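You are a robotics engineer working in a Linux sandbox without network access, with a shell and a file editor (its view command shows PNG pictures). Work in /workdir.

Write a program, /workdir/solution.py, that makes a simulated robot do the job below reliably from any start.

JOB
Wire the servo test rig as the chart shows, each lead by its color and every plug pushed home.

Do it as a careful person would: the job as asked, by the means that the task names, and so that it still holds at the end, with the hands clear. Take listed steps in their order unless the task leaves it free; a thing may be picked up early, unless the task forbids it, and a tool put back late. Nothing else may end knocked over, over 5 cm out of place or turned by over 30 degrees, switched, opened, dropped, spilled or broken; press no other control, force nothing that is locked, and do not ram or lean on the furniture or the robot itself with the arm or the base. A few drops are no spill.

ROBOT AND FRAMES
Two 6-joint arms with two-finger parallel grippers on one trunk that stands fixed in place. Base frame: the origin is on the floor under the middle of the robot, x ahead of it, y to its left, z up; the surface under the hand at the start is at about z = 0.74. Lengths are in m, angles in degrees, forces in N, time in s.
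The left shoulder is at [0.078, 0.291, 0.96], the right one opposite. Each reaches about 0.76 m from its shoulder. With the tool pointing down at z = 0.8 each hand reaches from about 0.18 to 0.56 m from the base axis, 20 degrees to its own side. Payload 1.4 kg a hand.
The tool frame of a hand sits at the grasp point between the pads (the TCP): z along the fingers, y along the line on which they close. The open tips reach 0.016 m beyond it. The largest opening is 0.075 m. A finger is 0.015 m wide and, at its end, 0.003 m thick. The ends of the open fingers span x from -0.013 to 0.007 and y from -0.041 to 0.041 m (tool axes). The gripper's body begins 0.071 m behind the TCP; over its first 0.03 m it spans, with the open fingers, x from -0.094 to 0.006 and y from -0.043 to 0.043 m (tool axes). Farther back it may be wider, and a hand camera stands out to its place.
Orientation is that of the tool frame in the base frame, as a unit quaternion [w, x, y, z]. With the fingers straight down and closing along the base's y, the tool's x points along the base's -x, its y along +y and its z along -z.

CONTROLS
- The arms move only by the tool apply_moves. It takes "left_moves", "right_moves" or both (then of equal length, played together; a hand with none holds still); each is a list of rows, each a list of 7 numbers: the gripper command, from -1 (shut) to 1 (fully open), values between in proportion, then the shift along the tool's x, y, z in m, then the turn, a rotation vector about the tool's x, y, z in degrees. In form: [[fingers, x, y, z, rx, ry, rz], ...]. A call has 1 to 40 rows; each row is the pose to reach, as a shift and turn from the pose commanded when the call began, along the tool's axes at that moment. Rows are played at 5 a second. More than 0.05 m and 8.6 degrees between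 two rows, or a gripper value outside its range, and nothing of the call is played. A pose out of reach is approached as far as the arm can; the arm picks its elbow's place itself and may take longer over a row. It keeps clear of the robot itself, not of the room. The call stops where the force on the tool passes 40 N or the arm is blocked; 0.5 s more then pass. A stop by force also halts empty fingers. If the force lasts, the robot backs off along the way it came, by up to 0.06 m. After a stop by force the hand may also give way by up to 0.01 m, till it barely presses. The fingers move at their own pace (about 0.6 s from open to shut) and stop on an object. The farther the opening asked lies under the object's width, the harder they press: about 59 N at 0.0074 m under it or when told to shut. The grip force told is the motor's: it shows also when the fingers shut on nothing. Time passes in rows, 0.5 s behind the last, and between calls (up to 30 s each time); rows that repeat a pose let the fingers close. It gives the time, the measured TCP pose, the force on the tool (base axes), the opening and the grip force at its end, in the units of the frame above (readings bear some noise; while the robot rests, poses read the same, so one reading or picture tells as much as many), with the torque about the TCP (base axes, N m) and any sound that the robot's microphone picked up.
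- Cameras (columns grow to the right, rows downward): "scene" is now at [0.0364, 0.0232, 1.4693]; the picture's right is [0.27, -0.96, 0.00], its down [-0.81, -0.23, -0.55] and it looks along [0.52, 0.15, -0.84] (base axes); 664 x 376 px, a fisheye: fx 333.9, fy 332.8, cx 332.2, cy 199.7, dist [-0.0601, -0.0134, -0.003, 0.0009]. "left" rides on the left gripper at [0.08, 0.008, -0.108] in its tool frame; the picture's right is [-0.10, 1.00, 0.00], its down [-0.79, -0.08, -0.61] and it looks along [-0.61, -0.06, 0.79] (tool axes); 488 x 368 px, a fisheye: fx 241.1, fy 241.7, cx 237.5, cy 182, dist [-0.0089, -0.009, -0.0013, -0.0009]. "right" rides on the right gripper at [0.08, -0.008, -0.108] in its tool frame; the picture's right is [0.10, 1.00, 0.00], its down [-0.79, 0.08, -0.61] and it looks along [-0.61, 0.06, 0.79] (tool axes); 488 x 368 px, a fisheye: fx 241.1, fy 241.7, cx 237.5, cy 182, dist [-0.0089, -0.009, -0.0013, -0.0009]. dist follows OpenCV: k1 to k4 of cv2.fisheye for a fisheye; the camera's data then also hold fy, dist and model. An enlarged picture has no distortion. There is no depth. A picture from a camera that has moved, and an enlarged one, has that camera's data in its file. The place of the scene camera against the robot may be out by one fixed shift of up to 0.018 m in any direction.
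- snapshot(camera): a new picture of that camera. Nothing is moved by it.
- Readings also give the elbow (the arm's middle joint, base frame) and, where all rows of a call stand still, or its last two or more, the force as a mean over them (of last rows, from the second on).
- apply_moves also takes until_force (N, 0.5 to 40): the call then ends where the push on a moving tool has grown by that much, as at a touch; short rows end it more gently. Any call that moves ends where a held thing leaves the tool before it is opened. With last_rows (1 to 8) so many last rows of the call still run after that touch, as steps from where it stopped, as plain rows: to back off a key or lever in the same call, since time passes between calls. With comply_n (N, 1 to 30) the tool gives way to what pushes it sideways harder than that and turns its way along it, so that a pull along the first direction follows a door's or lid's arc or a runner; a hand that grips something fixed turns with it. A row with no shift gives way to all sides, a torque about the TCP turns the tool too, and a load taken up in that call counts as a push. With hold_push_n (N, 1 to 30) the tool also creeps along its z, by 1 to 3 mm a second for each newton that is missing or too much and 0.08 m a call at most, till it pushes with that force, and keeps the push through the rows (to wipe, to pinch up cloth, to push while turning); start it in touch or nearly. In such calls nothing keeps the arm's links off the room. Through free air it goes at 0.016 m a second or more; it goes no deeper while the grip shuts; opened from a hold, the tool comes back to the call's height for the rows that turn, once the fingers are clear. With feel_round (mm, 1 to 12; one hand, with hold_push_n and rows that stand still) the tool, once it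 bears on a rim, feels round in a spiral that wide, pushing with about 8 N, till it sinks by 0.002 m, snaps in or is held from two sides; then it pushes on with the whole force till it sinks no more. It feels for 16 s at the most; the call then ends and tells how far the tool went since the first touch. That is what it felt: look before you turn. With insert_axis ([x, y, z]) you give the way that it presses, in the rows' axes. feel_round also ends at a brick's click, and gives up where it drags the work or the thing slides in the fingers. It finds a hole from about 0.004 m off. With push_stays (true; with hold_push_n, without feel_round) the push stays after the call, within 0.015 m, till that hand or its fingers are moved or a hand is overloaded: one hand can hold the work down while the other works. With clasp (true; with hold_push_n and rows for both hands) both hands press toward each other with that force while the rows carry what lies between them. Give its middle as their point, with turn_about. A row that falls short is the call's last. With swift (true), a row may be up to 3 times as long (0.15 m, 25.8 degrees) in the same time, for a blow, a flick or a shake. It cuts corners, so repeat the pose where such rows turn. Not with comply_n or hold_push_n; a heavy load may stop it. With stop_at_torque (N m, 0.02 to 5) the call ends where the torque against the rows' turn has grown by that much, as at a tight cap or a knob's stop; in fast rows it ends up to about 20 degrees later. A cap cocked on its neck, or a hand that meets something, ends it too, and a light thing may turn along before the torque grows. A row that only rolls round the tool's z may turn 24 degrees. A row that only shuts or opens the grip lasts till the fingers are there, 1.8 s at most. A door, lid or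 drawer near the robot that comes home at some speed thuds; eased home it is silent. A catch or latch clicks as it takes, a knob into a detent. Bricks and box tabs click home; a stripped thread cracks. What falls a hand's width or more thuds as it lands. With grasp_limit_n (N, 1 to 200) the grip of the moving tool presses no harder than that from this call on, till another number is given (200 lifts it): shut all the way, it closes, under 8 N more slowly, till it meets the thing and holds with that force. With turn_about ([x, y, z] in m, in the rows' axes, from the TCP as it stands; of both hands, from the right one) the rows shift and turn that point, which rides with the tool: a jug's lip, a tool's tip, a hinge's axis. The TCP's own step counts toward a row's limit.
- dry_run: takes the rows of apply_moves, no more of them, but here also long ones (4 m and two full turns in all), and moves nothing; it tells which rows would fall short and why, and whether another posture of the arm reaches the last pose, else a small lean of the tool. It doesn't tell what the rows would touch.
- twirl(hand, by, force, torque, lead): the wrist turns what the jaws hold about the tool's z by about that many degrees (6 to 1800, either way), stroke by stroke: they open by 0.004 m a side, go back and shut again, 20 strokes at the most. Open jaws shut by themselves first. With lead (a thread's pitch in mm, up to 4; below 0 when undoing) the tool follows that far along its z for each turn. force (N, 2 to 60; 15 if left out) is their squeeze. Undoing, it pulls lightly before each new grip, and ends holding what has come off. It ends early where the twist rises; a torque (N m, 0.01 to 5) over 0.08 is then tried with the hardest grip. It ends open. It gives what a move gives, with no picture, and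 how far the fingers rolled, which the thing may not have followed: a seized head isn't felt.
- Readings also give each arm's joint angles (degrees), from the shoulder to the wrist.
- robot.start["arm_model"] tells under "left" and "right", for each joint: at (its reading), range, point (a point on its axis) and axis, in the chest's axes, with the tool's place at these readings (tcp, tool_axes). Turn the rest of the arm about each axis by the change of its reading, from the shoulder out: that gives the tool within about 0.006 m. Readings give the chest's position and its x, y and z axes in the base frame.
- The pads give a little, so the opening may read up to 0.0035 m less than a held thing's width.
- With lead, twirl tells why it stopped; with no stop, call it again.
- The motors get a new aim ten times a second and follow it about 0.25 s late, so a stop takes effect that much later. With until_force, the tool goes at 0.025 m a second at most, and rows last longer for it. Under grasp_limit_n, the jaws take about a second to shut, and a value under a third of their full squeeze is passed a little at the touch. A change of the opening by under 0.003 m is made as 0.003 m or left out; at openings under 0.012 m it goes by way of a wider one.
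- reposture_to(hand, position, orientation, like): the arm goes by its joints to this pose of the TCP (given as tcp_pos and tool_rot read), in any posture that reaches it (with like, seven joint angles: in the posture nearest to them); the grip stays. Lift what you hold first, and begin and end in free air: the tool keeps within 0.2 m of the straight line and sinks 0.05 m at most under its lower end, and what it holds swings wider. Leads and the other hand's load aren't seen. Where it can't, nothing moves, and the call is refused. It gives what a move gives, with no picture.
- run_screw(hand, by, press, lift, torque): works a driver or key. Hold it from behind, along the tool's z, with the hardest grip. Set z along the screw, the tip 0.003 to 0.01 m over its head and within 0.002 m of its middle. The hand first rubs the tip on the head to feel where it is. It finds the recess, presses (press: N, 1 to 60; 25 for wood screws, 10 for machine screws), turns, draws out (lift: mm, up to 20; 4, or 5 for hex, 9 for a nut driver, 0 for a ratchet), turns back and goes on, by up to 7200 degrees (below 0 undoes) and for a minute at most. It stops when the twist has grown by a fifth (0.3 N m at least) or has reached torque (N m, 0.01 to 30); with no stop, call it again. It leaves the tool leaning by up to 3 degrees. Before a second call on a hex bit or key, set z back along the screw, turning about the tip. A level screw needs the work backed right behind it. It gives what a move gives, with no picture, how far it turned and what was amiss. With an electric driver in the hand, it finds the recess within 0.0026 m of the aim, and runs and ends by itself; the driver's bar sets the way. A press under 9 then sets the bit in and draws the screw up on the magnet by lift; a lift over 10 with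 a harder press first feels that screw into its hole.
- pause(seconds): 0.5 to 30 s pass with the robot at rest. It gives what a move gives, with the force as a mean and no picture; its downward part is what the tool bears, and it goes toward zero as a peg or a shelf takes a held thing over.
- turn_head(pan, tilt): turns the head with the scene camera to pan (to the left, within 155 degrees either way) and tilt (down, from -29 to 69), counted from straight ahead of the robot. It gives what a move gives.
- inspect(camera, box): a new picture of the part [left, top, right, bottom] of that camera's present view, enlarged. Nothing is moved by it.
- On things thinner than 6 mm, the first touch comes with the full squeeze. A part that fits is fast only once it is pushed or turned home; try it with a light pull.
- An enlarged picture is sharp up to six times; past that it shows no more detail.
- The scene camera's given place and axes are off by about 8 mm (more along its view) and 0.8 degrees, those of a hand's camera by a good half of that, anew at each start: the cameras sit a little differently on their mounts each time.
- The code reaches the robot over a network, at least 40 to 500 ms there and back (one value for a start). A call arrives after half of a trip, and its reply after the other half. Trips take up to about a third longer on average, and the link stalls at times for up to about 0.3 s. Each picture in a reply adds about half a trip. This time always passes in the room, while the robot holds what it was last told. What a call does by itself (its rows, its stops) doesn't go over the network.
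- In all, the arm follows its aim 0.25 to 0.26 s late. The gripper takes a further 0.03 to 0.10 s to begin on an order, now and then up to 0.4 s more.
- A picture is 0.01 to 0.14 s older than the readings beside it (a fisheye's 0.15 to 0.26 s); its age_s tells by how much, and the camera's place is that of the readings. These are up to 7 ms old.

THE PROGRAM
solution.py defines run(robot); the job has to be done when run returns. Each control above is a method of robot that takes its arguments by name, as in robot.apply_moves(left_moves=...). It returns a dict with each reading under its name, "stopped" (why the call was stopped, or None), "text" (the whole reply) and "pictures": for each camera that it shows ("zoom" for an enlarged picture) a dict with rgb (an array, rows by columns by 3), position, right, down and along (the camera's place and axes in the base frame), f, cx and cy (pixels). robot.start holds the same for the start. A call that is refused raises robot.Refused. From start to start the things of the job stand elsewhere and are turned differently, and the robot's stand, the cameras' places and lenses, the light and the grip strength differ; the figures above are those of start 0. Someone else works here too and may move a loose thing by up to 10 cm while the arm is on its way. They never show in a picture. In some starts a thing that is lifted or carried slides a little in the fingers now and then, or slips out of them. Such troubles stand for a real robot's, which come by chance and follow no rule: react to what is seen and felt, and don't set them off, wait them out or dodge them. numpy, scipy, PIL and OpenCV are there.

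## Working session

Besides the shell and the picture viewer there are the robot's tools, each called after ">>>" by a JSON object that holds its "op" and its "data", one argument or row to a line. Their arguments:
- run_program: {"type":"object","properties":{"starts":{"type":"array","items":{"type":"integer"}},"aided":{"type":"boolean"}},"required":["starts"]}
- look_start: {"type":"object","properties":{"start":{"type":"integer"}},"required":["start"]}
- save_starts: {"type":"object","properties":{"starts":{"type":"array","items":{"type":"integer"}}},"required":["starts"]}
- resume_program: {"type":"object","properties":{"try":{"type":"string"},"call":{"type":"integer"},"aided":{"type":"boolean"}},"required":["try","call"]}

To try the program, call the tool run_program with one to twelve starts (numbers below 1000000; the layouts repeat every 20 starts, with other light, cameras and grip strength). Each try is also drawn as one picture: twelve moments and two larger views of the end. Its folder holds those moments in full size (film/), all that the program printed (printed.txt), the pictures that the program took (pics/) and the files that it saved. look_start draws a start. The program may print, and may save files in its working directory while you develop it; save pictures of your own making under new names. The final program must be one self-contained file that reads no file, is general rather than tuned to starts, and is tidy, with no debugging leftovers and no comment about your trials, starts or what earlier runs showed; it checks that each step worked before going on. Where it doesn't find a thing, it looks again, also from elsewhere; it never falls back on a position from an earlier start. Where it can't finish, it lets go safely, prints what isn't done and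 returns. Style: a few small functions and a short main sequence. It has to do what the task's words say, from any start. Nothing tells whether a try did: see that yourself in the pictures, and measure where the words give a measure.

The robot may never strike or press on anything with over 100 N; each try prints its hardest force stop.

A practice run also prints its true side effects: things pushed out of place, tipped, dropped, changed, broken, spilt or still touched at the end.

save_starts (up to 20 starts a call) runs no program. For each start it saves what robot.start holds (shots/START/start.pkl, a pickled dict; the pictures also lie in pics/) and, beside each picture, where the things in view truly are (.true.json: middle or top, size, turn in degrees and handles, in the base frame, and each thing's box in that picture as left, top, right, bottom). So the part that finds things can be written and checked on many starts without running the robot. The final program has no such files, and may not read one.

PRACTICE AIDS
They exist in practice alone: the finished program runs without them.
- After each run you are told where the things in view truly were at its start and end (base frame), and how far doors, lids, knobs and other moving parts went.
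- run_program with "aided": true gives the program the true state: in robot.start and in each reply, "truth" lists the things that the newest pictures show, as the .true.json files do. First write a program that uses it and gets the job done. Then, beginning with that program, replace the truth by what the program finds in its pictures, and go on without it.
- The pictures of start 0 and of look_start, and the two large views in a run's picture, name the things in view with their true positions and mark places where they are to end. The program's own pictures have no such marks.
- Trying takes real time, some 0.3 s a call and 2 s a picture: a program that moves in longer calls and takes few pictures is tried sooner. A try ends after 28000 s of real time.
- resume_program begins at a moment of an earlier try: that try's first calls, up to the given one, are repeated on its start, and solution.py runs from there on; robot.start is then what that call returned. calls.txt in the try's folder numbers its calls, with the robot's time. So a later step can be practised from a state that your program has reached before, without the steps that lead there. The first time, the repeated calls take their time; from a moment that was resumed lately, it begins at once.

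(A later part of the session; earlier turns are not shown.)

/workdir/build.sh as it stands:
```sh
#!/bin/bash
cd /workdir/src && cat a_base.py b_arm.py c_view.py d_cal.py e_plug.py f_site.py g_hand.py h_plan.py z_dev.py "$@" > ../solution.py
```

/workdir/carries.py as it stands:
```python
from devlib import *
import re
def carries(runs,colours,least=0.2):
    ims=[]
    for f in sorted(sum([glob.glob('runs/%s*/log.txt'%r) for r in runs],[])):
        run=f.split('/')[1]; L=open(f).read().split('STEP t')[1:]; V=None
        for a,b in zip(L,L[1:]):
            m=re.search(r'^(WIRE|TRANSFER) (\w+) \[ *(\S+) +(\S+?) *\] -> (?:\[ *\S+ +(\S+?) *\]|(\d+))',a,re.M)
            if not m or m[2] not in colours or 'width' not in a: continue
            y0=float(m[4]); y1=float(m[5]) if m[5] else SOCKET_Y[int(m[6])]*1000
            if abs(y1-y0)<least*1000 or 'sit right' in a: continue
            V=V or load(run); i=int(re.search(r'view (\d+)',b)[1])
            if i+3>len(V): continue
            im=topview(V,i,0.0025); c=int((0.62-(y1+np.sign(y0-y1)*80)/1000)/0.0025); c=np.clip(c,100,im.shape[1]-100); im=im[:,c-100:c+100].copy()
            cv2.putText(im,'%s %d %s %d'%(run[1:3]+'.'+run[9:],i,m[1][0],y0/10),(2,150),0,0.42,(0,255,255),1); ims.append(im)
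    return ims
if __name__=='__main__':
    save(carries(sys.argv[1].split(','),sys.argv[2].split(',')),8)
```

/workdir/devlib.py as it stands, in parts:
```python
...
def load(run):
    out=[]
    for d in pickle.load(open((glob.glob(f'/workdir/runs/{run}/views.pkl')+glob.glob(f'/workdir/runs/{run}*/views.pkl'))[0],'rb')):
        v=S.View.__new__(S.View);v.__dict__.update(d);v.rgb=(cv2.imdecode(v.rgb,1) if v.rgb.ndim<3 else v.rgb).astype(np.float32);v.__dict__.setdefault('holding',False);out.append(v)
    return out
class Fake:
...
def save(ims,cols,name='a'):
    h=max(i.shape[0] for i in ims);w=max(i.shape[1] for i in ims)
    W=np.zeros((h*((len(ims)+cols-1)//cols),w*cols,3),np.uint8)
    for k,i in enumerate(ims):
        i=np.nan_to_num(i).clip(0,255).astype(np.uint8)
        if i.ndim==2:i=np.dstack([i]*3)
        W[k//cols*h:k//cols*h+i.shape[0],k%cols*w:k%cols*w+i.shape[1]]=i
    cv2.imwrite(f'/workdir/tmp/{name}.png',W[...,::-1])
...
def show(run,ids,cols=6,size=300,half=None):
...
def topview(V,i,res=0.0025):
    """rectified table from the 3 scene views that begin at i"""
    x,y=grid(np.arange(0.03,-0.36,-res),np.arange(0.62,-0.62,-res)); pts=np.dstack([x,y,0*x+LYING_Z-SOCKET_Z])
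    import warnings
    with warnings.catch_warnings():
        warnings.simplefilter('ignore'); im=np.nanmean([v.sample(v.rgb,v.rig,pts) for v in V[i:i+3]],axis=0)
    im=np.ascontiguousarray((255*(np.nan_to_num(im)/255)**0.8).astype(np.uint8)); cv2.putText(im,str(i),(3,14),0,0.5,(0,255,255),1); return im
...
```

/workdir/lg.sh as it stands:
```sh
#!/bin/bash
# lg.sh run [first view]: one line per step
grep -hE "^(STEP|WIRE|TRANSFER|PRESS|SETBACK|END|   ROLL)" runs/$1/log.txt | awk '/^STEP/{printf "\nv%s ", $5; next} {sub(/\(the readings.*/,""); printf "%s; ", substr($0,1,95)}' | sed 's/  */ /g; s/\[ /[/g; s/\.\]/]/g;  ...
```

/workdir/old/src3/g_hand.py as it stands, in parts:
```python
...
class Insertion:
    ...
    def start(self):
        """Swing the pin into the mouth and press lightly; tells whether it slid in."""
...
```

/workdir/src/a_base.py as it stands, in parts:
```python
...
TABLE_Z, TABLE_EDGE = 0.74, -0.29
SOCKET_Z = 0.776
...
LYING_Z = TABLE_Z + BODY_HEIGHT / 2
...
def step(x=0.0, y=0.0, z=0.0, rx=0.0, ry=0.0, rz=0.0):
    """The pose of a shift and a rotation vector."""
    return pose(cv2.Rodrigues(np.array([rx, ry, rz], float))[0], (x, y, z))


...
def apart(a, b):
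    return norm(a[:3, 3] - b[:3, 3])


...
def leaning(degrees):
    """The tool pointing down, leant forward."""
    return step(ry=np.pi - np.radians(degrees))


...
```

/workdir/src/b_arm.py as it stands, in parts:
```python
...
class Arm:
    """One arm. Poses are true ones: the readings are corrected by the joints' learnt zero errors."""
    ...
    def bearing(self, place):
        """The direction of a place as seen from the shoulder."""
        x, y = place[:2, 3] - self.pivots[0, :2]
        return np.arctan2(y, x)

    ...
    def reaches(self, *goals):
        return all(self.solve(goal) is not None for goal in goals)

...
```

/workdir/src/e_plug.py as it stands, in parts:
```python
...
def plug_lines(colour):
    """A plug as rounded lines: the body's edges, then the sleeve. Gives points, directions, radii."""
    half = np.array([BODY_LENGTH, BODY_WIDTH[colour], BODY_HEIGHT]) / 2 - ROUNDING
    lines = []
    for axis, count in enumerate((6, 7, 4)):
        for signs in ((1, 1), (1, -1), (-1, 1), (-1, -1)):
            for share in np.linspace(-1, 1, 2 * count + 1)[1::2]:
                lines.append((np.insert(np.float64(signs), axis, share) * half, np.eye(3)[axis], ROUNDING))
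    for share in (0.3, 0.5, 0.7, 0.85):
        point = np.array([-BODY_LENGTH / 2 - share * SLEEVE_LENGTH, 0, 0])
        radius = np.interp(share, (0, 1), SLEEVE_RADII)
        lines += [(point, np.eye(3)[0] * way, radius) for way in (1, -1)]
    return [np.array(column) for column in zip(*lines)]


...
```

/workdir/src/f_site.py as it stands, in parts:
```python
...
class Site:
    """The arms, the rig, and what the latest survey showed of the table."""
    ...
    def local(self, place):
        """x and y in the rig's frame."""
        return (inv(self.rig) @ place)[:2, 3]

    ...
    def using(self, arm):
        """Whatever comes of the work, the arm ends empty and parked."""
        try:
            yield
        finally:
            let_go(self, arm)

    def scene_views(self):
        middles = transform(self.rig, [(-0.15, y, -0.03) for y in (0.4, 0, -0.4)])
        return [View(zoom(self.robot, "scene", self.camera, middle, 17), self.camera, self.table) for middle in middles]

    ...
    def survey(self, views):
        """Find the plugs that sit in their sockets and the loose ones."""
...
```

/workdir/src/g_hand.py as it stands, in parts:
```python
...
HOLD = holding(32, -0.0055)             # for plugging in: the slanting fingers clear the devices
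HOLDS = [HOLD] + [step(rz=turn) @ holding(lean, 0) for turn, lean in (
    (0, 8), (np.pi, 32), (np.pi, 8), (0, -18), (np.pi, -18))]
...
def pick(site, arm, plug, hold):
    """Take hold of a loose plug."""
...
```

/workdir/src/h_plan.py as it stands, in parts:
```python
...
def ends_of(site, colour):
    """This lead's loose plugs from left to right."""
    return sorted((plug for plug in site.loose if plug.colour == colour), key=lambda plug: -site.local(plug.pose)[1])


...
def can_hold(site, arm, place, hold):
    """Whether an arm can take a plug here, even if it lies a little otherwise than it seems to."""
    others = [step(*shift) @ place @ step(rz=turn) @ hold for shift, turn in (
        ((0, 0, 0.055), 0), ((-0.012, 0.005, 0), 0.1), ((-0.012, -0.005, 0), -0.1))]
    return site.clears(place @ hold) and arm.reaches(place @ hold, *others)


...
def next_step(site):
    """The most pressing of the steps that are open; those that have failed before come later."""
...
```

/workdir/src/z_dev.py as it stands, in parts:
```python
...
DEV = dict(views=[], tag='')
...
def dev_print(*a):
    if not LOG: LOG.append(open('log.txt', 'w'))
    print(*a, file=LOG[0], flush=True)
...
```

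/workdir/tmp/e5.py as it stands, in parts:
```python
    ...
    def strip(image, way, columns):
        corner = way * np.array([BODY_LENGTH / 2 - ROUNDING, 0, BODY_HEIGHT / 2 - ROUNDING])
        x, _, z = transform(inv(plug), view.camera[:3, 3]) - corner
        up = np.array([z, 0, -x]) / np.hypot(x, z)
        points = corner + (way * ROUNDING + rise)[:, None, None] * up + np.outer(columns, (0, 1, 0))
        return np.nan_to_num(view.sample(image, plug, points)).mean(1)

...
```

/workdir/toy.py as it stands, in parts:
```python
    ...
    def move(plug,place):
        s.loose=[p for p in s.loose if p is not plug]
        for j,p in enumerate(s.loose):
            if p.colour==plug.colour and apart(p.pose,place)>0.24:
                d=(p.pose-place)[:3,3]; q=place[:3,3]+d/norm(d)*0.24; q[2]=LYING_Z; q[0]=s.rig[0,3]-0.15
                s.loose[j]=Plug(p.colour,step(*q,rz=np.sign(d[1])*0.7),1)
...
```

```bash
cd /workdir && for k in 16 32 18 17; do echo == $k; ./lg.sh 023_start$k 35; grep -h "^   !!" runs/023_start$k/log.txt | grep -v snap | cut -c1-170 | head -8; done
```

```text
== 16
v36 W green [-121 -170] >8 right b33 0.12; 
v49 W green [-58 -242] >9 right b27 0.1; 
v62 W red [-119 219] >0 left b25 0.12; 
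v81 W red [-96 193] >1 left b16 0.1; 
v95 T yellow [-74 7] >[-95 -340] -27 left 0 0.25; 
v102 W yellow [-93 -337] >11 right b14 0.12; 
v116 W yellow [-81 -144] >10 right b22 0.1; !! has moved; 
v123 W yellow [-77 -123] >10 right b22 0.1; !! has moved; 
v128 W yellow [-70 -110] >10 right b22 0.1; !! has moved; 
v133 W yellow [-58 -96] >10 right b22 0.1; 
v149 W orange [-89 -49] >2 left b11 0.25; 
v162 W orange [-109 94] >4 left b-10 0.1; 
v175 W blue [-93 391] >7 left b-29 0.25; 
v190 T white [-90 -400] >[-135 60] 30 right 0 0.25; 
v196 W white [-133 48] >3 left b0 0.25; 
v210 W white [-189 -115] >5 left b-16 0.1; 
v224 PRESS green 8 right; END t 1730.6; 

   !! right 1718.1 ['heard: pop', 'stopped in row 5 (right hand): the force on the tool passed its limit at 40 N (the readings are from after the stop); the commanded pos
== 32
v37 T white [-55 -295] >[-115 -240] 28 left 5 0.12; !! out of reach; 
v42 T white [-54 -295] >[-95 -400] 0 right 0 0.12; !! the fingers do not get round the white plug; 
v49 W green [-105 -171] >8 right b36 0.12; 
v64 W green [-29 -256] >9 right b30 0.1; 
v77 W red [-66 202] >0 left b25 0.12; 
v92 W red [-113 189] >1 left b16 0.1; 
v106 T yellow [-121 25] >[-135 -280] -58 left 1 0.25; 
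v112 W yellow [-122 -281] >11 right b15 0.25; !! does not sit right in the fingers; 
v119 W yellow [-121 -281] >11 right b15 0.25; !! does not sit right in the fingers; 
v125 T yellow [-121 -281] >[-95 -320] 0 left 0 0.25; 
v134 W yellow [-78 -313] >11 right b15 0.12; !! has moved; 
v142 W orange [-94 -45] >2 left b10 0.25; 
v157 W orange [-117 91] >4 left b-14 0.1; 
v170 T white [-47 -283] >[-95 -20] -29 right 5 0.25; !! the fingers do not get round the white plug; 
v177 W white [-141 -374] >5 left b-21 0.25; 
v190 W white [-95 -188] >3 left b-2 0.1; 
v203 !! no hand can move the white plug; 
v206 !! no hand can move the white plug; 
v209 !! no hand can move the white plug; 
v212 !! no hand can move the white plug; 
v215 T yellow [-173 108] >[-155 -300] 57 left 3 0.25; 
v221 W yellow [-145 -267] >11 right b15 0.12; !! does not meet the plate; 
v235 PRESS green 9 right; END t 1827.8; 

   !! right 1818.7 ['heard: pop']
== 18
v36 W green [-82 -206] >9 right b27 0.12; 
v49 W green [-87 -142] >8 right b33 0.1; 
v62 W red [-91 265] >0 left b24 0.12; 
v81 W red [-75 216] >1 left b16 0.1; 
v94 W yellow [-94 20] >11 right b14 0.25; !! has moved; 
v100 W yellow [-94 20] >11 right b14 0.25; 
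v113 W yellow [-183 -161] >10 right b22 0.1; !! does not sit right in the fingers; 
v123 W yellow [-205 -177] >10 right b22 0.1; 
v138 T orange [-114 -139] >[-95 220] 1 left 1 0.25; !! the fingers do not get round the orange plug; 
v145 T orange [-92 -120] >[-95 220] 1 left 1 0.25; !! the fingers do not get round the orange plug; 
v152 T orange [-122 -120] >[-95 220] -56 left 3 0.38; !! the fingers do not get round the orange plug; 
v162 T orange [-131 -123] >[-135 80] 30 right 0 0.38; !! the fingers do not get round the orange plug; 
v174 T orange [-121 -112] >[-135 80] 30 right 0 0.38; !! is not where it was; 
v178 T orange [-121 -112] >[-95 180] -85 left 2 0.38; !! the fingers do not get round the orange plug; 
v192 W orange [-179 -152] >2 left b10 0.25; !! is not where it was; 
v196 W orange [-179 -152] >2 left b10 0.25; !! is not where it was; 
v200 T orange [-179 -152] >[-135 220] 1 left 4 0.25; !! is not where it was; 
v204 W orange [-132 -220] >4 left b-12 0.25; !! is not where it was; 
v208 W orange [-132 -220] >4 left b-12 0.25; !! is not where it was; 
v212 T orange [-132 -220] >[-95 40] 30 right 0 0.12; !! is not where it was; 
v216 W blue [-94 399] >7 left b-31 0.25; 
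v234 T blue [-237 -3] >[-95 -40] 1 right 0 0.1; ROLL 1.1 -1; !! does not sit right in the fingers; END t 1659.4; 

   !! left 977.5 ['stopped in row 9 (left hand): the force on the tool passed its limit at 40 N (the readings are from after the stop); the commanded pose is now the meas
   !! right 1654.1 ['the right forearm leant on something, up to 7 N']
== 17
v36 T green [-129 -170] >[-95 -260] -1 right 1 0.12; 
v42 W green [-93 -262] >8 right b31 0.38; END t 430.8; 

   !! right 411.5 ['stopped in row 16 (right hand): the arm was blocked; the commanded pose is now the measured one']
   !! right 417.7 ['stopped in row 15 (right hand): the arm was blocked; the commanded pose is now the measured one']
```

```bash
cd /workdir && cat > tmp/t.py <<'E'
from devlib import *
import re
ims=[]
for run,ids in (('16',(102,116,123,128,133,149,190,224)),('18',(94,113,123,138,145,162,192,216)),('32',(37,64,106,112,134,142,170,190)),('17',(11,29,36,42)),('14',(11,17,70,142))):
    V=load('023_start'+run)
    for i in ids:
        im=topview(V,i,0.0025)[:,60:-20].copy(); cv2.putText(im,'%s.%d'%(run,i),(2,150),0,0.5,(0,255,255),1); ims.append(im)
save(ims,4)
E
./py tmp/t.py; grep "green seats" runs/023_start16/log.txt | cut -c1-60 | tr '\n' ' '; echo; grep "green seats" runs/023_start32/log.txt | cut -c1-60 | tail -8| tr '\n' ' '
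```

```text
   green seats [(0.19, 2), (0.19, 2)] [(0.97, -86, -229, 32)    green seats [(0.2, 2), (0.19, 2)] [(0.97, -86, -229, 32),    green seats [(0.19, 2), (0.19, 2)] [(0.97, -86, -229, 32)    green seats [(0.19, 2), (0.19, 2)] [(0.97, -86, -229, 32)    green seats [(0.19, 2), (0.19, 2)] [(0.97, -86, -229, 32)    green seats [(0.95, -1), (0.19, 2)] [(0.92, -58, -242, -9    green seats [(0.95, -1), (0.95, -1)] []    green seats [(0.95, -1), (0.95, -1)] []    green seats [(0.95, -1), (0.95, -1)] []    green seats [(0.95, -1), (0.95, -1)] []    green seats [(0.95, -1), (0.95, -1)] []    green seats [(0.95, -2), (0.95, -1)] []    green seats [(0.94, -2), (0.95, -1)] []    green seats [(0.95, -2), (0.95, -1)] []    green seats [(0.95, -1), (0.94, -1)] []    green seats [(0.95, -2), (0.95, -1)] []    green seats [(0.95, -1), (0.95, -1)] []    green seats [(0.95, -1), (0.95, -1)] []    green seats [(0.95, -2), (0.95, -1)] []    green seats [(0.95, -1), (0.95, -1)] []    green seats [(0.95, -1), (0.95, -1)] []    green seats [(0.85, -5), (0.87, -4)] [] 
   green seats [(0.94, -2), (0.91, -2)] []    green seats [(0.95, -2), (0.89, -2)] []    green seats [(0.95, -2), (0.89, -2)] []    green seats [(0.95, -2), (0.89, -2)] []    green seats [(0.95, -2), (0.89, -2)] []    green seats [(0.95, -2), (0.89, -2)] []    green seats [(0.79, 0), (0.85, -6)] []    green seats [(0.95, -2), (0.84, -2)] [] 
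```

View /workdir/tmp/a.png

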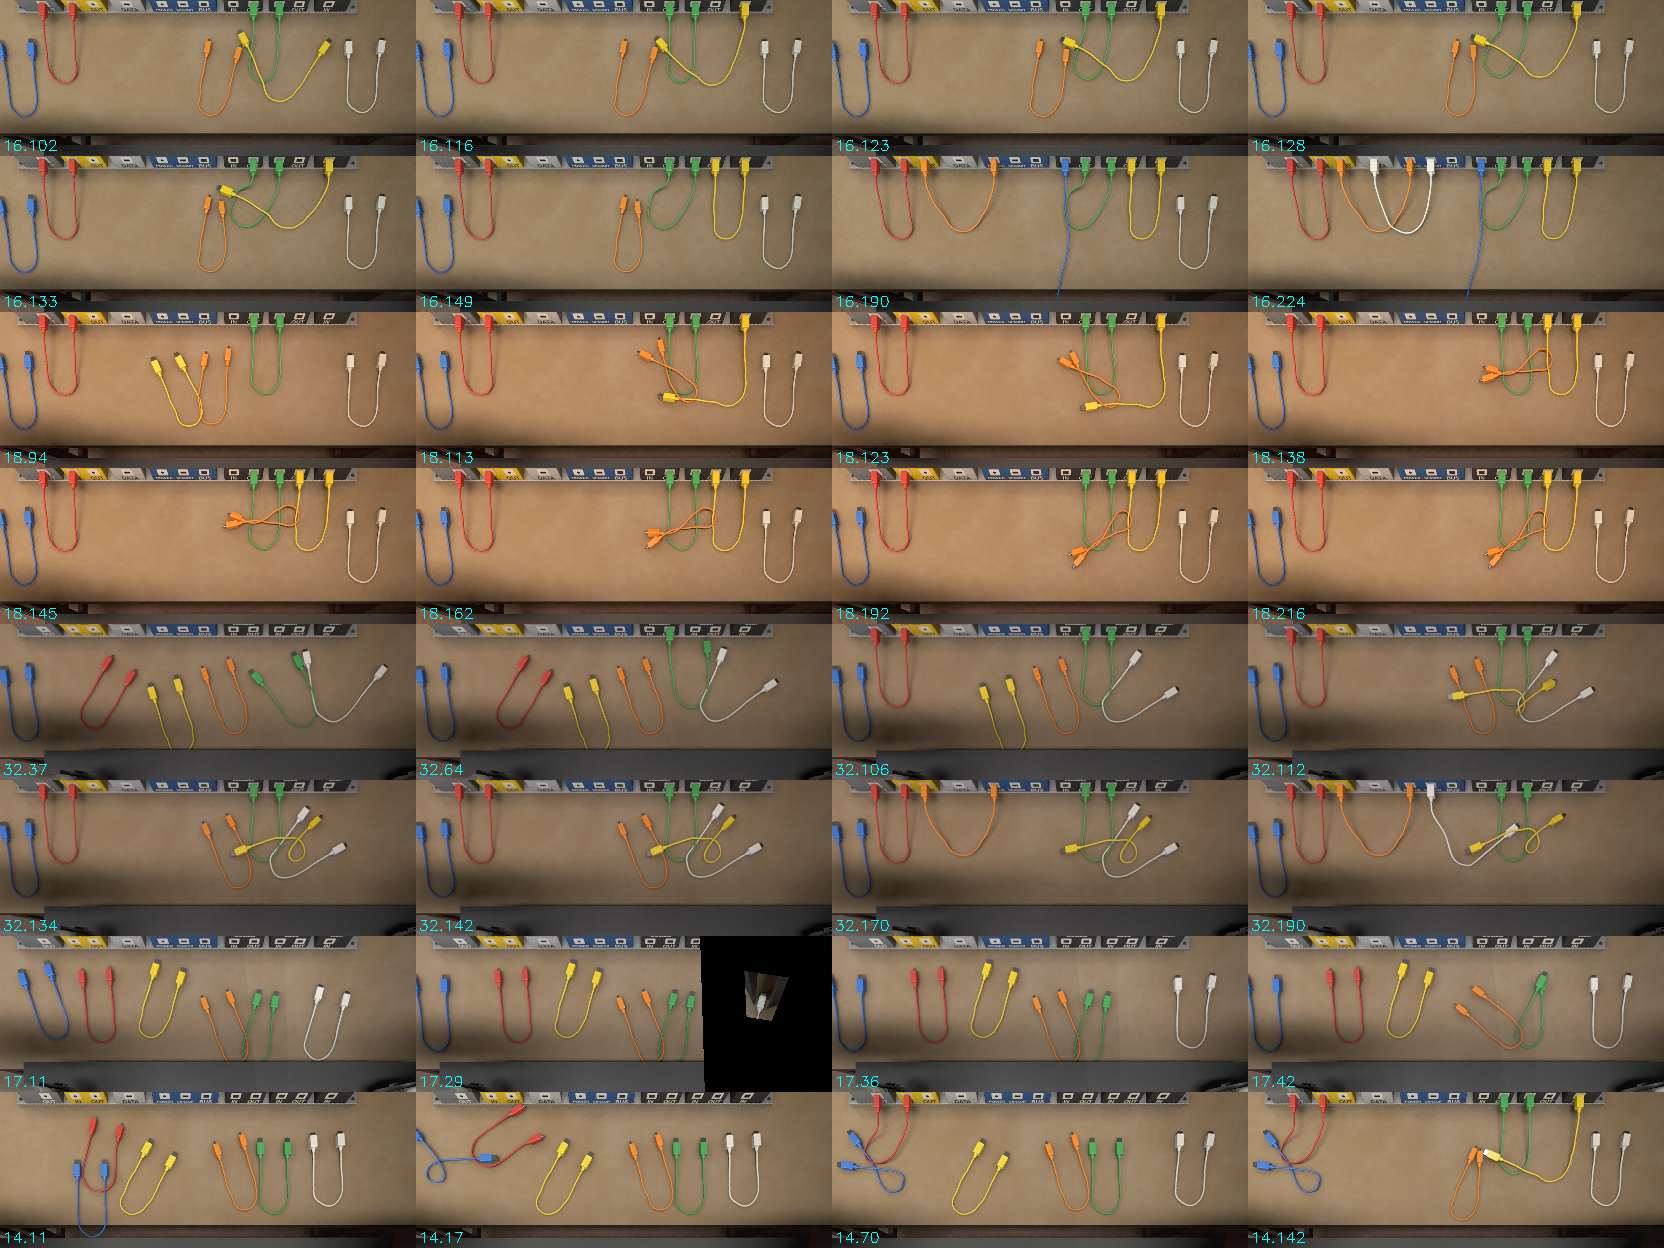

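```bash
cd /workdir; cat > tmp/t.py <<'E'
from devlib import *
r=Fake(0); arm=Arm(r,'left')
ys=np.arange(0.7,-0.41,-0.05)
print('y'.ljust(34),' '.join('%3d'%round(y*100) for y in ys))
for x in (0.30,0.37,0.43):
  for z,lean,hd in ((1.14,60,0),(1.14,75,0),(1.14,60,.5),(1.14,75,.5),(1.14,60,1),(1.05,50,0),(0.95,40,0),(0.86,32,0),(0.77,32,0)):
    print(('x %.2f z %.2f lean %d head %.1f'%(x,z,lean,hd)).ljust(34),' '.join('  #' if arm.reaches(step(x,y,z,rz=hd*arm.bearing(step(x,y)))@leaning(lean)) else '  .' for y in ys))
print('apex: closing along x')
for x in (0.18,0.22,0.27):
  for z,lean in ((0.757,0),(0.757,-20),(1.0,0),(1.0,25)):
    print(('x %.2f z %.2f lean %d'%(x+(z>.9)*.12,z,lean)).ljust(34),' '.join('  #' if any(arm.reaches(step(x+(z>.9)*.12,y,z)@leaning(lean)@step(rz=s*np.pi/2)) for s in (1,-1)) else '  .' for y in ys))
print(np.degrees(arm.limits))
E
./py tmp/t.py
```

```text
y                                   70  65  60  55  50  45  40  35  30  25  20  15  10   5   0  -5 -10 -15 -20 -25 -30 -35 -40
x 0.30 z 1.14 lean 60 head 0.0       .   #   #   #   #   #   #   #   #   #   #   #   #   #   #   #   .   .   .   .   .   .   .
x 0.30 z 1.14 lean 75 head 0.0       #   #   #   #   #   #   #   #   #   #   #   #   #   #   #   #   #   #   .   .   .   .   .
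x 0.30 z 1.14 lean 60 head 0.5       #   #   #   #   #   #   #   #   #   #   #   #   #   #   #   #   #   #   #   .   .   .   .
x 0.30 z 1.14 lean 75 head 0.5       #   #   #   #   #   #   #   #   #   #   #   #   #   #   #   #   #   #   #   #   .   .   .
x 0.30 z 1.14 lean 60 head 1.0       #   #   #   #   #   #   #   #   #   #   #   #   #   #   #   #   #   #   #   .   .   .   .
x 0.30 z 1.05 lean 50 head 0.0       #   #   #   #   #   #   #   #   #   #   #   #   #   #   #   #   #   .   .   .   .   .   .
x 0.30 z 0.95 lean 40 head 0.0       #   #   #   #   #   #   #   #   #   #   #   #   #   #   #   #   #   #   .   .   .   .   .
x 0.30 z 0.86 lean 32 head 0.0       #   #   #   #   #   #   .   .   .   .   .   #   #   #   #   #   #   #   .   .   .   .   .
x 0.30 z 0.77 lean 32 head 0.0       #   #   #   #   .   .   .   .   .   .   .   .   .   .   .   .   .   .   .   .   .   .   .
x 0.37 z 1.14 lean 60 head 0.0       .   #   #   #   #   #   #   #   #   #   #   #   #   #   #   #   .   .   .   .   .   .   .
x 0.37 z 1.14 lean 75 head 0.0       #   #   #   #   #   #   #   #   #   #   #   #   #   #   #   #   #   #   .   .   .   .   .
x 0.37 z 1.14 lean 60 head 0.5       #   #   #   #   #   #   #   #   #   #   #   #   #   #   #   #   #   #   .   .   .   .   .
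x 0.37 z 1.14 lean 75 head 0.5       #   #   #   #   #   #   #   #   #   #   #   #   #   #   #   #   #   #   #   #   .   .   .
x 0.37 z 1.14 lean 60 head 1.0       #   #   #   #   #   #   #   #   #   #   #   #   #   #   #   #   #   #   #   .   .   .   .
x 0.37 z 1.05 lean 50 head 0.0       #   #   #   #   #   #   #   #   #   #   #   #   #   #   #   #   #   .   .   .   .   .   .
x 0.37 z 0.95 lean 40 head 0.0       #   #   #   #   #   #   #   #   #   #   #   #   #   #   #   #   #   #   .   .   .   .   .
x 0.37 z 0.86 lean 32 head 0.0       #   #   #   #   #   #   #   #   #   #   #   #   #   #   #   #   #   #   .   .   .   .   .
x 0.37 z 0.77 lean 32 head 0.0       #   #   #   #   #   #   #   #   #   #   #   #   #   #   #   #   #   #   .   .   .   .   .
x 0.43 z 1.14 lean 60 head 0.0       .   #   #   #   #   #   #   #   #   #   #   #   #   #   #   #   .   .   .   .   .   .   .
x 0.43 z 1.14 lean 75 head 0.0       #   #   #   #   #   #   #   #   #   #   #   #   #   #   #   #   #   .   .   .   .   .   .
x 0.43 z 1.14 lean 60 head 0.5       #   #   #   #   #   #   #   #   #   #   #   #   #   #   #   #   #   .   .   .   .   .   .
x 0.43 z 1.14 lean 75 head 0.5       #   #   #   #   #   #   #   #   #   #   #   #   #   #   #   #   #   #   #   .   .   .   .
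x 0.43 z 1.14 lean 60 head 1.0       #   #   #   #   #   #   #   #   #   #   #   #   #   #   #   #   #   #   .   .   .   .   .
x 0.43 z 1.05 lean 50 head 0.0       #   #   #   #   #   #   #   #   #   #   #   #   #   #   #   #   #   .   .   .   .   .   .
x 0.43 z 0.95 lean 40 head 0.0       #   #   #   #   #   #   #   #   #   #   #   #   #   #   #   #   #   .   .   .   .   .   .
x 0.43 z 0.86 lean 32 head 0.0       #   #   #   #   #   #   #   #   #   #   #   #   #   #   #   #   #   .   .   .   .   .   .
x 0.43 z 0.77 lean 32 head 0.0       #   #   #   #   #   #   #   #   #   #   #   #   #   #   #   #   #   #   .   .   .   .   .
apex: closing along x
x 0.18 z 0.76 lean 0                 #   #   #   #   .   .   .   .   .   .   .   .   .   .   .   .   .   .   .   .   .   .   .
x 0.18 z 0.76 lean -20               #   #   #   #   #   #   #   #   #   #   #   #   #   #   #   #   #   #   .   .   .   .   .
x 0.30 z 1.00 lean 0                 .   .   .   .   #   #   #   #   #   #   #   #   #   .   .   .   .   .   .   .   .   .   .
x 0.30 z 1.00 lean 25                .   #   #   #   #   #   #   #   #   #   #   #   #   #   #   #   .   .   .   .   .   .   .
x 0.22 z 0.76 lean 0                 #   #   #   #   .   .   .   .   .   .   .   .   .   .   .   .   .   .   .   .   .   .   .
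x 0.22 z 0.76 lean -20               #   #   #   #   #   #   #   #   #   #   #   #   #   #   #   #   #   .   .   .   .   .   .
x 0.34 z 1.00 lean 0                 .   .   .   .   .   #   #   #   #   #   #   #   .   .   .   .   .   .   .   .   .   .   .
x 0.34 z 1.00 lean 25                .   #   #   #   #   #   #   #   #   #   #   #   #   #   #   #   .   .   .   .   .   .   .
x 0.27 z 0.76 lean 0                 #   #   #   #   #   #   #   #   #   #   #   #   #   #   #   #   #   .   .   .   .   .   .
x 0.27 z 0.76 lean -20               #   #   #   #   #   #   #   #   #   #   #   #   #   #   #   #   #   .   .   .   .   .   .
x 0.39 z 1.00 lean 0                 .   .   .   .   .   #   #   #   #   #   #   #   .   .   .   .   .   .   .   .   .   .   .
x 0.39 z 1.00 lean 25                .   #   #   #   #   #   #   #   #   #   #   #   #   #   #   #   .   .   .   .   .   .   .
[[-144.  169.]
 [ -84.  114.]
 [  22.  169.]
 [ -82.   84.]
 [  12.  168.]
 [-114.  114.]]
```

```bash
cd /workdir && cat > src/x_hang.py <<'E'

def high(site, x, y, h, turn=0):
    return site.rig @ step(x, y, TABLE_Z - SOCKET_Z + h, rz=turn) @ leaning(20 + 125 * h)

VARIANTS = [(-0.10, 0.20, 0), (-0.10, 0.12, 0), (-0.10, 0.04, 0), (-0.16, 0.20, 0), (-0.16, 0.12, 0), (-0.08, 0.14, 0.09)]

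def _run(robot):
    site = Site(robot)
    for _ in range(7):
        site.survey(site.scene_views())
        todo = next_step(site)
        if todo.action is not put_aside or todo.rank > 2:
            break
        with suppress(Setback):
            todo.action(site, todo.plug, todo.target)
    shift = int(abs(robot.start['left_tcp_pos'][1]) * 1e4)
    last = {}
    for k in range(len(VARIANTS)):
        v = (k + shift) % len(VARIANTS)
        xt, D, bulge = VARIANTS[v]
        for arm, colour, side in zip(site.arms, ('blue', 'white'), (1, -1)):
            plugs = ends_of(site, colour)
            if not plugs:
                continue
            plug = min(plugs, key=lambda p: apart(p.pose, last[colour]) if colour in last else side * site.local(p.pose)[1])
            yt = side * 0.53
            yf = yt - side * D
            try:
                with site.using(arm):
                    hold = next((h for h in HOLDS if can_hold(site, arm, plug.pose, h)), HOLD)
                    pick(site, arm, plug, hold)
                    x0, y0 = site.local(arm.tool)
                    spot = site.rig @ step(-0.095, yf, LYING_Z - SOCKET_Z)
                    arm.move(step(z=0.03) @ arm.tool, high(site, -0.12, (y0 + yt) / 2, 0.2), high(site, xt, yt, 0.41), stride=0.025)
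                    robot.pause(seconds=1.5)
                    way = [high(site, xt + (-0.105 - xt) * s - bulge * np.sin(np.pi * s), yt + (yf - yt) * s, 0.38 - 0.3 * s) for s in np.linspace(0, 1, 7)]
                    arm.move(*way, step(z=0.012) @ spot @ arm.hold, stride=0.02)
                    last[colour] = spot
                    DEV['done'] = DEV.get('done', []) + [(colour, [h is hold for h in HOLDS].index(True))]
            except Setback as s:
                dev_print('XX setback', colour, s)
        n = len(DEV['views'])
        site.survey(site.scene_views())
        truth = robot.snapshot(camera='scene').get('truth') or []
        for colour, hold in DEV.pop('done', []):
            dev_print('XX', v, colour, hold, n, [(np.round((inv(site.rig) @ step(*t['centre']))[:2, 3] * 1000).astype(int).tolist(), round(t['yaw'] + 90), t['tilt']) for t in truth if t['name'] == colour + ' plug'])
E
./build.sh x_hang.py && python3 -c "import solution"
```

```text
(no output)
```

>>> {"op": "run_program", "data": {
  "starts": [3,5,7,10],
  "aided": true
}}

```text
start 3: the program ran to its end; ended at 1000 s after 454 calls; force stops 0; side effects: none; picture: runs/024_start3/film.png
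truly, at the start (base frame, m): red lead middle [0.289, 0.34, 0.743]; red plug middle [0.387, 0.376, 0.747], turned -89.0 degrees; red plug middle [0.389, 0.308, 0.747], turned -89.0 degrees; orange lead middle [0.369, 0.063, 0.743]; orange plug middle [0.47, 0.087, 0.747], turned -95.0 degrees; orange plug middle [0.464, 0.02, 0.747], turned -95.0 degrees; white lead middle [0.336, -0.253, 0.743]; white plug middle [0.41, -0.181, 0.747], turned -65.0 degrees; white plug middle [0.439, -0.242, 0.747], turned -65.0 degrees; blue lead middle [0.333, 0.491, 0.743]; blue plug middle [0.437, 0.509, 0.747], turned -99.0 degrees; blue plug middle [0.427, 0.442, 0.747], turned -99.0 degrees; green lead middle [0.353, -0.136, 0.743]; green plug middle [0.41, -0.048, 0.747], turned -52.0 degrees; green plug middle [0.452, -0.102, 0.747], turned -52.0 degrees; yellow lead middle [0.376, 0.212, 0.743]
truly, at the end (base frame, m): red lead middle [0.289, 0.34, 0.743]; red plug middle [0.387, 0.376, 0.747], turned -89.0 degrees; red plug middle [0.389, 0.308, 0.747], turned -89.0 degrees; orange lead middle [0.369, 0.063, 0.743]; orange plug middle [0.47, 0.087, 0.747], turned -95.0 degrees; orange plug middle [0.464, 0.02, 0.747], turned -95.0 degrees; white lead middle [0.32, -0.185, 0.765]; white plug middle [0.335, -0.305, 0.75], turned 11.0 degrees; white plug middle [0.431, -0.145, 0.752], turned 12.0 degrees; blue lead middle [0.323, 0.539, 0.743]; blue plug middle [0.39, 0.656, 0.747], turned -43.0 degrees; blue plug middle [0.43, 0.475, 0.747], turned -96.0 degrees; green lead middle [0.351, -0.136, 0.743]; green plug middle [0.41, -0.048, 0.747], turned -52.0 degrees; green plug middle [0.451, -0.103, 0.747], turned -55.0 degrees; yellow lead middle [0.376, 0.212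, 0.743]

start 5: the program ran to its end; ended at 791 s after 399 calls; force stops 0; side effects: none; picture: runs/024_start5/film.png
truly, at the start (base frame, m): red lead middle [0.311, 0.278, 0.743]; red plug middle [0.411, 0.308, 0.747], turned -92.0 degrees; red plug middle [0.408, 0.24, 0.747], turned -92.0 degrees; orange lead middle [0.295, -0.022, 0.743]; orange plug middle [0.378, 0.041, 0.747], turned -72.0 degrees; orange plug middle [0.4, -0.023, 0.747], turned -72.0 degrees; white lead middle [0.305, -0.264, 0.743]; white plug middle [0.408, -0.276, 0.747], turned -116.0 degrees; white plug middle [0.379, -0.337, 0.747], turned -116.0 degrees; blue lead middle [0.336, 0.395, 0.743]; blue plug middle [0.431, 0.441, 0.747], turned -83.0 degrees; blue plug middle [0.439, 0.373, 0.747], turned -83.0 degrees; green lead middle [0.314, -0.157, 0.743]; green plug middle [0.402, -0.098, 0.747], turned -75.0 degrees; green plug middle [0.42, -0.164, 0.747], turned -75.0 degrees; yellow lead middle [0.36, 0.085, 0.743]
truly, at the end (base frame, m): red lead middle [0.311, 0.278, 0.743]; red plug middle [0.411, 0.308, 0.747], turned -92.0 degrees; red plug middle [0.408, 0.24, 0.747], turned -92.0 degrees; orange lead middle [0.295, -0.022, 0.743]; orange plug middle [0.378, 0.041, 0.747], turned -72.0 degrees; orange plug middle [0.4, -0.023, 0.747], turned -72.0 degrees; white lead middle [0.324, -0.343, 0.743]; white plug middle [0.428, -0.283, 0.747], turned -86.0 degrees; white plug middle [0.396, -0.449, 0.747], turned -130.0 degrees; blue lead middle [0.315, 0.433, 0.743]; blue plug middle [0.382, 0.547, 0.747], turned -43.0 degrees; blue plug middle [0.424, 0.376, 0.747], turned -92.0 degrees; green lead middle [0.314, -0.157, 0.743];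 green plug middle [0.402, -0.098, 0.747], turned -75.0 degrees; green plug middle [0.42, -0.164, 0.747], turned -75.0 degrees; yellow lead middle [0.36, 0.085, 0.743]

start 7: the program ran to its end; ended at 758 s after 366 calls; force stops 0; side effects: none; picture: runs/024_start7/film.png
truly, at the start (base frame, m): red lead middle [0.349, 0.348, 0.743]; red plug middle [0.449, 0.378, 0.747], turned -93.0 degrees; red plug middle [0.446, 0.31, 0.747], turned -93.0 degrees; orange lead middle [0.317, 0.054, 0.743]; orange plug middle [0.416, 0.087, 0.747], turned -91.0 degrees; orange plug middle [0.415, 0.019, 0.747], turned -91.0 degrees; white lead middle [0.255, -0.157, 0.743]; white plug middle [0.355, -0.132, 0.747], turned -95.0 degrees; white plug middle [0.349, -0.2, 0.747], turned -95.0 degrees; blue lead middle [0.36, 0.472, 0.743]; blue plug middle [0.465, 0.487, 0.747], turned -101.0 degrees; blue plug middle [0.453, 0.42, 0.747], turned -101.0 degrees; green lead middle [0.365, -0.109, 0.743]; green plug middle [0.442, -0.079, 0.747], turned -65.0 degrees; green plug middle [0.471, -0.141, 0.747], turned -65.0 degrees; yellow lead middle [0.307, 0.243, 0.743]
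truly, at the end (base frame, m): red lead middle [0.349, 0.348, 0.743]; red plug middle [0.449, 0.378, 0.747], turned -93.0 degrees; red plug middle [0.446, 0.31, 0.747], turned -93.0 degrees; orange lead middle [0.317, 0.054, 0.743]; orange plug middle [0.416, 0.087, 0.747], turned -91.0 degrees; orange plug middle [0.415, 0.019, 0.747], turned -91.0 degrees; white lead middle [0.31, -0.292, 0.743]; white plug middle [0.424, -0.263, 0.747], turned -97.0 degrees; white plug middle [0.383, -0.37, 0.747], turned -111.0 degrees; blue lead middle [0.241, 0.472, 0.693]; blue plug middle [0.222, 0.468, 0.541], turned 10.0 degrees; blue plug middle [0.372, 0.491, 0.748], turned -118.0 degrees; green lead middle [0.365, -0.109, 0.743]; green plug middle [0.442, -0.079, 0.747], turned -65.0 degrees; green plug middle [0.471, -0.141, 0.747], turned -65.0 degrees; yellow lead middle [0.307, 0.243, 0.743]

start 10: the program ran to its end; ended at 847 s after 412 calls; force stops 0; side effects: none; picture: runs/024_start10/film.png
truly, at the start (base frame, m): red lead middle [0.299, 0.294, 0.743]; red plug middle [0.401, 0.313, 0.747], turned -98.0 degrees; red plug middle [0.391, 0.246, 0.747], turned -98.0 degrees; orange lead middle [0.352, -0.017, 0.743]; orange plug middle [0.44, 0.039, 0.747], turned -76.0 degrees; orange plug middle [0.456, -0.027, 0.747], turned -76.0 degrees; white lead middle [0.27, -0.221, 0.743]; white plug middle [0.368, -0.256, 0.747], turned -129.0 degrees; white plug middle [0.325, -0.309, 0.747], turned -129.0 degrees; blue lead middle [0.37, 0.371, 0.743]; blue plug middle [0.465, 0.42, 0.747], turned -82.0 degrees; blue plug middle [0.475, 0.353, 0.747], turned -82.0 degrees; green lead middle [0.346, -0.113, 0.743]; green plug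 middle [0.451, -0.118, 0.747], turned -111.0 degrees; green plug middle [0.427, -0.181, 0.747], turned -111.0 degrees; yellow lead middle [0.341, 0.159, 0.743]
truly, at the end (base frame, m): red lead middle [0.299, 0.294, 0.743]; red plug middle [0.401, 0.313, 0.747], turned -98.0 degrees; red plug middle [0.391, 0.246, 0.747], turned -98.0 degrees; orange lead middle [0.352, -0.017, 0.743]; orange plug middle [0.44, 0.039, 0.747], turned -76.0 degrees; orange plug middle [0.456, -0.027, 0.747], turned -76.0 degrees; white lead middle [0.308, -0.382, 0.743]; white plug middle [0.423, -0.362, 0.747], turned -94.0 degrees; white plug middle [0.374, -0.466, 0.747], turned -120.0 degrees; blue lead middle [0.31, 0.471, 0.743]; blue plug middle [0.376, 0.559, 0.747], turned -59.0 degrees; blue plug middle [0.428, 0.453, 0.747], turned -83.0 degrees; green lead middle [0.346, -0.113, 0.743]; green plug middle [0.451, -0.118, 0.747], turned -111.0 degrees; green plug middle [0.427, -0.181, 0.747], turned -111.0 degrees; yellow lead middle [0.341, 0.159, 0.743]
```

```bash
cd /workdir; cat > hangs.py <<'E'
from devlib import *
import re
run=sys.argv[1]; rows={}
for f in sorted(glob.glob('runs/%s*/log.txt'%run)):
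    r=f.split('/')[1]; V=load(r)
    for l in open(f):
        if l.startswith('XX setback'): print(r,l[:90].strip())
        m=re.match(r'XX (\d+) (\w+) (\d) (\d+) (.*)',l)
        if m:
            im=topview(V,int(m[4]),0.0025); im=im[:,:170] if m[2]=='blue' else im[:,::-1][:,:170]; im=im.copy()
            t=eval(m[5].replace('np.float64',''))
            cv2.putText(im,'%s.%s %s'%(r[9:],m[4],' '.join('%d/%d'%(p[1],p[2]) for p in t)),(2,150),0,0.36,(0,255,255),1)
            rows.setdefault(int(m[1]),[]).append(im)
n=max(map(len,rows.values()))
save(sum([rows[k]+[np.zeros((2,2,3))]*(n-len(rows[k])) for k in sorted(rows)],[]),n)
E
./py hangs.py 024
```

```text
024_start3 XX setback white the white plug does not sit right in the fingers
024_start3 XX setback white the white plug does not sit right in the fingers
024_start3 XX setback white the white plug does not sit right in the fingers
024_start7 XX setback blue the blue plug does not sit right in the fingers
```

View /workdir/tmp/a.png

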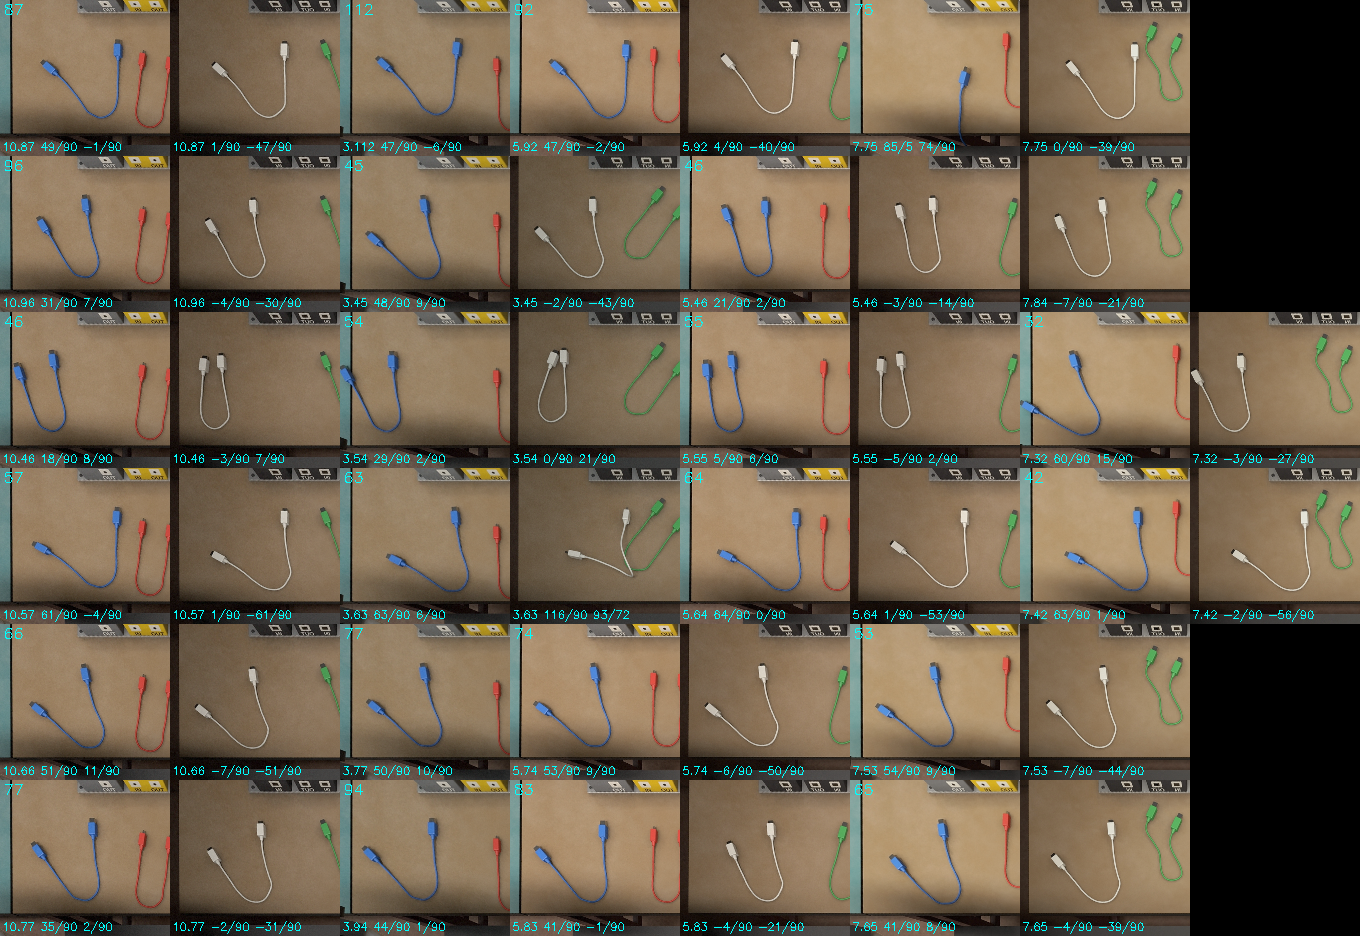

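```bash
cd /workdir && grep -E "XX|width|laid|!!|ROLL" runs/024_start7/log.txt | sed -n 22,48p | cut -c1-150; grep -E "XX|width|laid|!!|ROLL" runs/024_start3/log.txt | sed -n 20,28p | cut -c1-150;  cat > tmp/t.py <<'E'
from devlib import *
show('024_start7',[68,69,70,71,72,75,76,77,78,79,80,81],6,260)
E
./py tmp/t.py
```

```text
XX 4 white 0 53 [([-103, -416], -7, 90), ([-189, -539], -44, 90)]
   width 0.016
   laid [412.81 546.19 750.22]
   width 0.016
   laid [ 430.66 -234.77  746.71]
XX 5 blue 0 65 [([-163, 496], 41, 90), ([-82, 381], 8, 90)]
XX 5 white 0 65 [([-99, -397], -4, 90), ([-182, -528], -39, 90)]
   width 0.0162
   laid [411.52 486.53 748.17]
   width 0.016
   laid [ 427.59 -174.79  745.93]
XX 0 blue 0 75 [([-292, 348], 85, 5), ([-153, 328], 74, 90)]
XX 0 white 0 75 [([-103, -338], 0, 90), ([-148, -492], -39, 90)]
   width 0.013
   ROLL 1.1 0.6
XX setback blue the blue plug does not sit right in the fingers
   width 0.016
   laid [ 436.51 -255.57  748.58]
XX 1 white 0 84 [([-103, -418], -7, 90), ([-146, -524], -21, 90)]
XX 2 white 0 54 [([-60, -474], 0, 90), ([-64, -503], 21, 90)]
   width 0.0158
   laid [415.6  474.07 748.9 ]
   width 0.0158
   laid [ 403.85 -190.93  747.46]
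XX 3 blue 0 63 [([-191, 486], 63, 90), ([-81, 340], 6, 90)]
XX 3 white 0 63 [([-163, -447], 116, 90), ([-73, -317], 93, 72)]
   width 0.0158
   laid [415.44 551.92 748.49]
```

View /workdir/tmp/a.png

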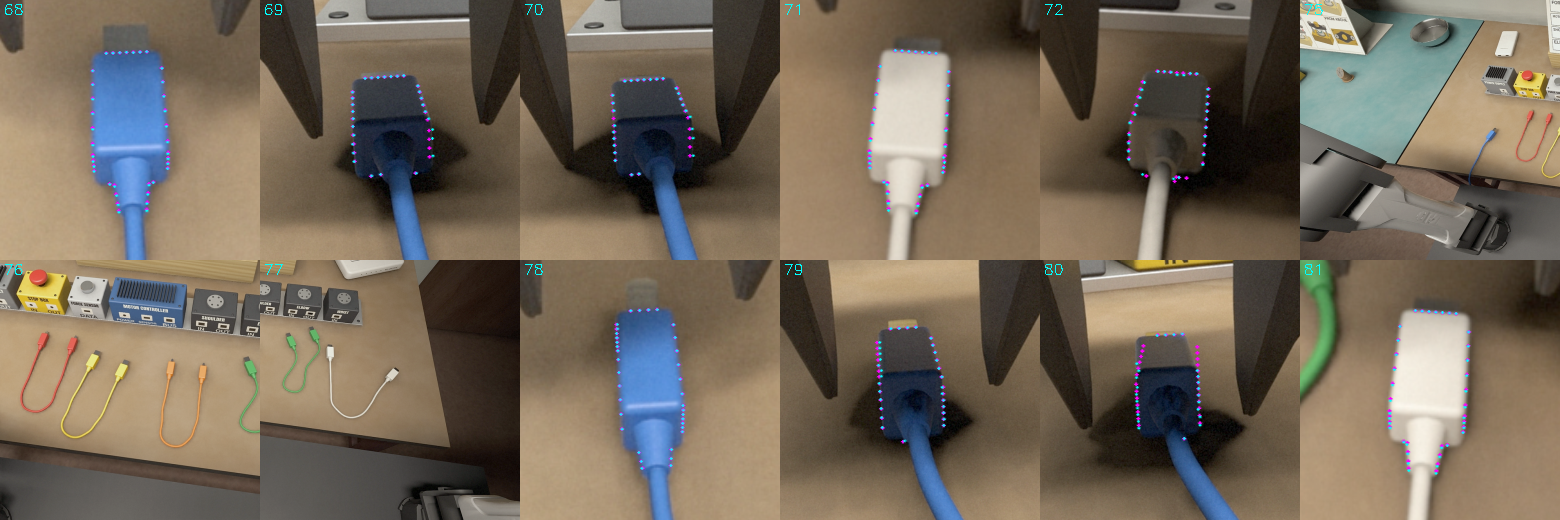

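```bash
cd /workdir && ls runs/024_start7/film runs/024_start7 | head -30; python3 -c "
from PIL import Image; im=Image.open('runs/024_start7/film.png'); print(im.size)"
```

```text
runs/024_start7:
appr.pkl
calls.txt
film
film.png
log.txt
pics
printed.txt
solution.py
views.pkl

runs/024_start7/film:
00_0s.png
01_52s.png
02_87s.png
03_123s.png
04_182s.png
05_240s.png
06_294s.png
07_369s.png
08_450s.png
09_532s.png
10_649s.png
11_758s.png
(1280, 1000)
```

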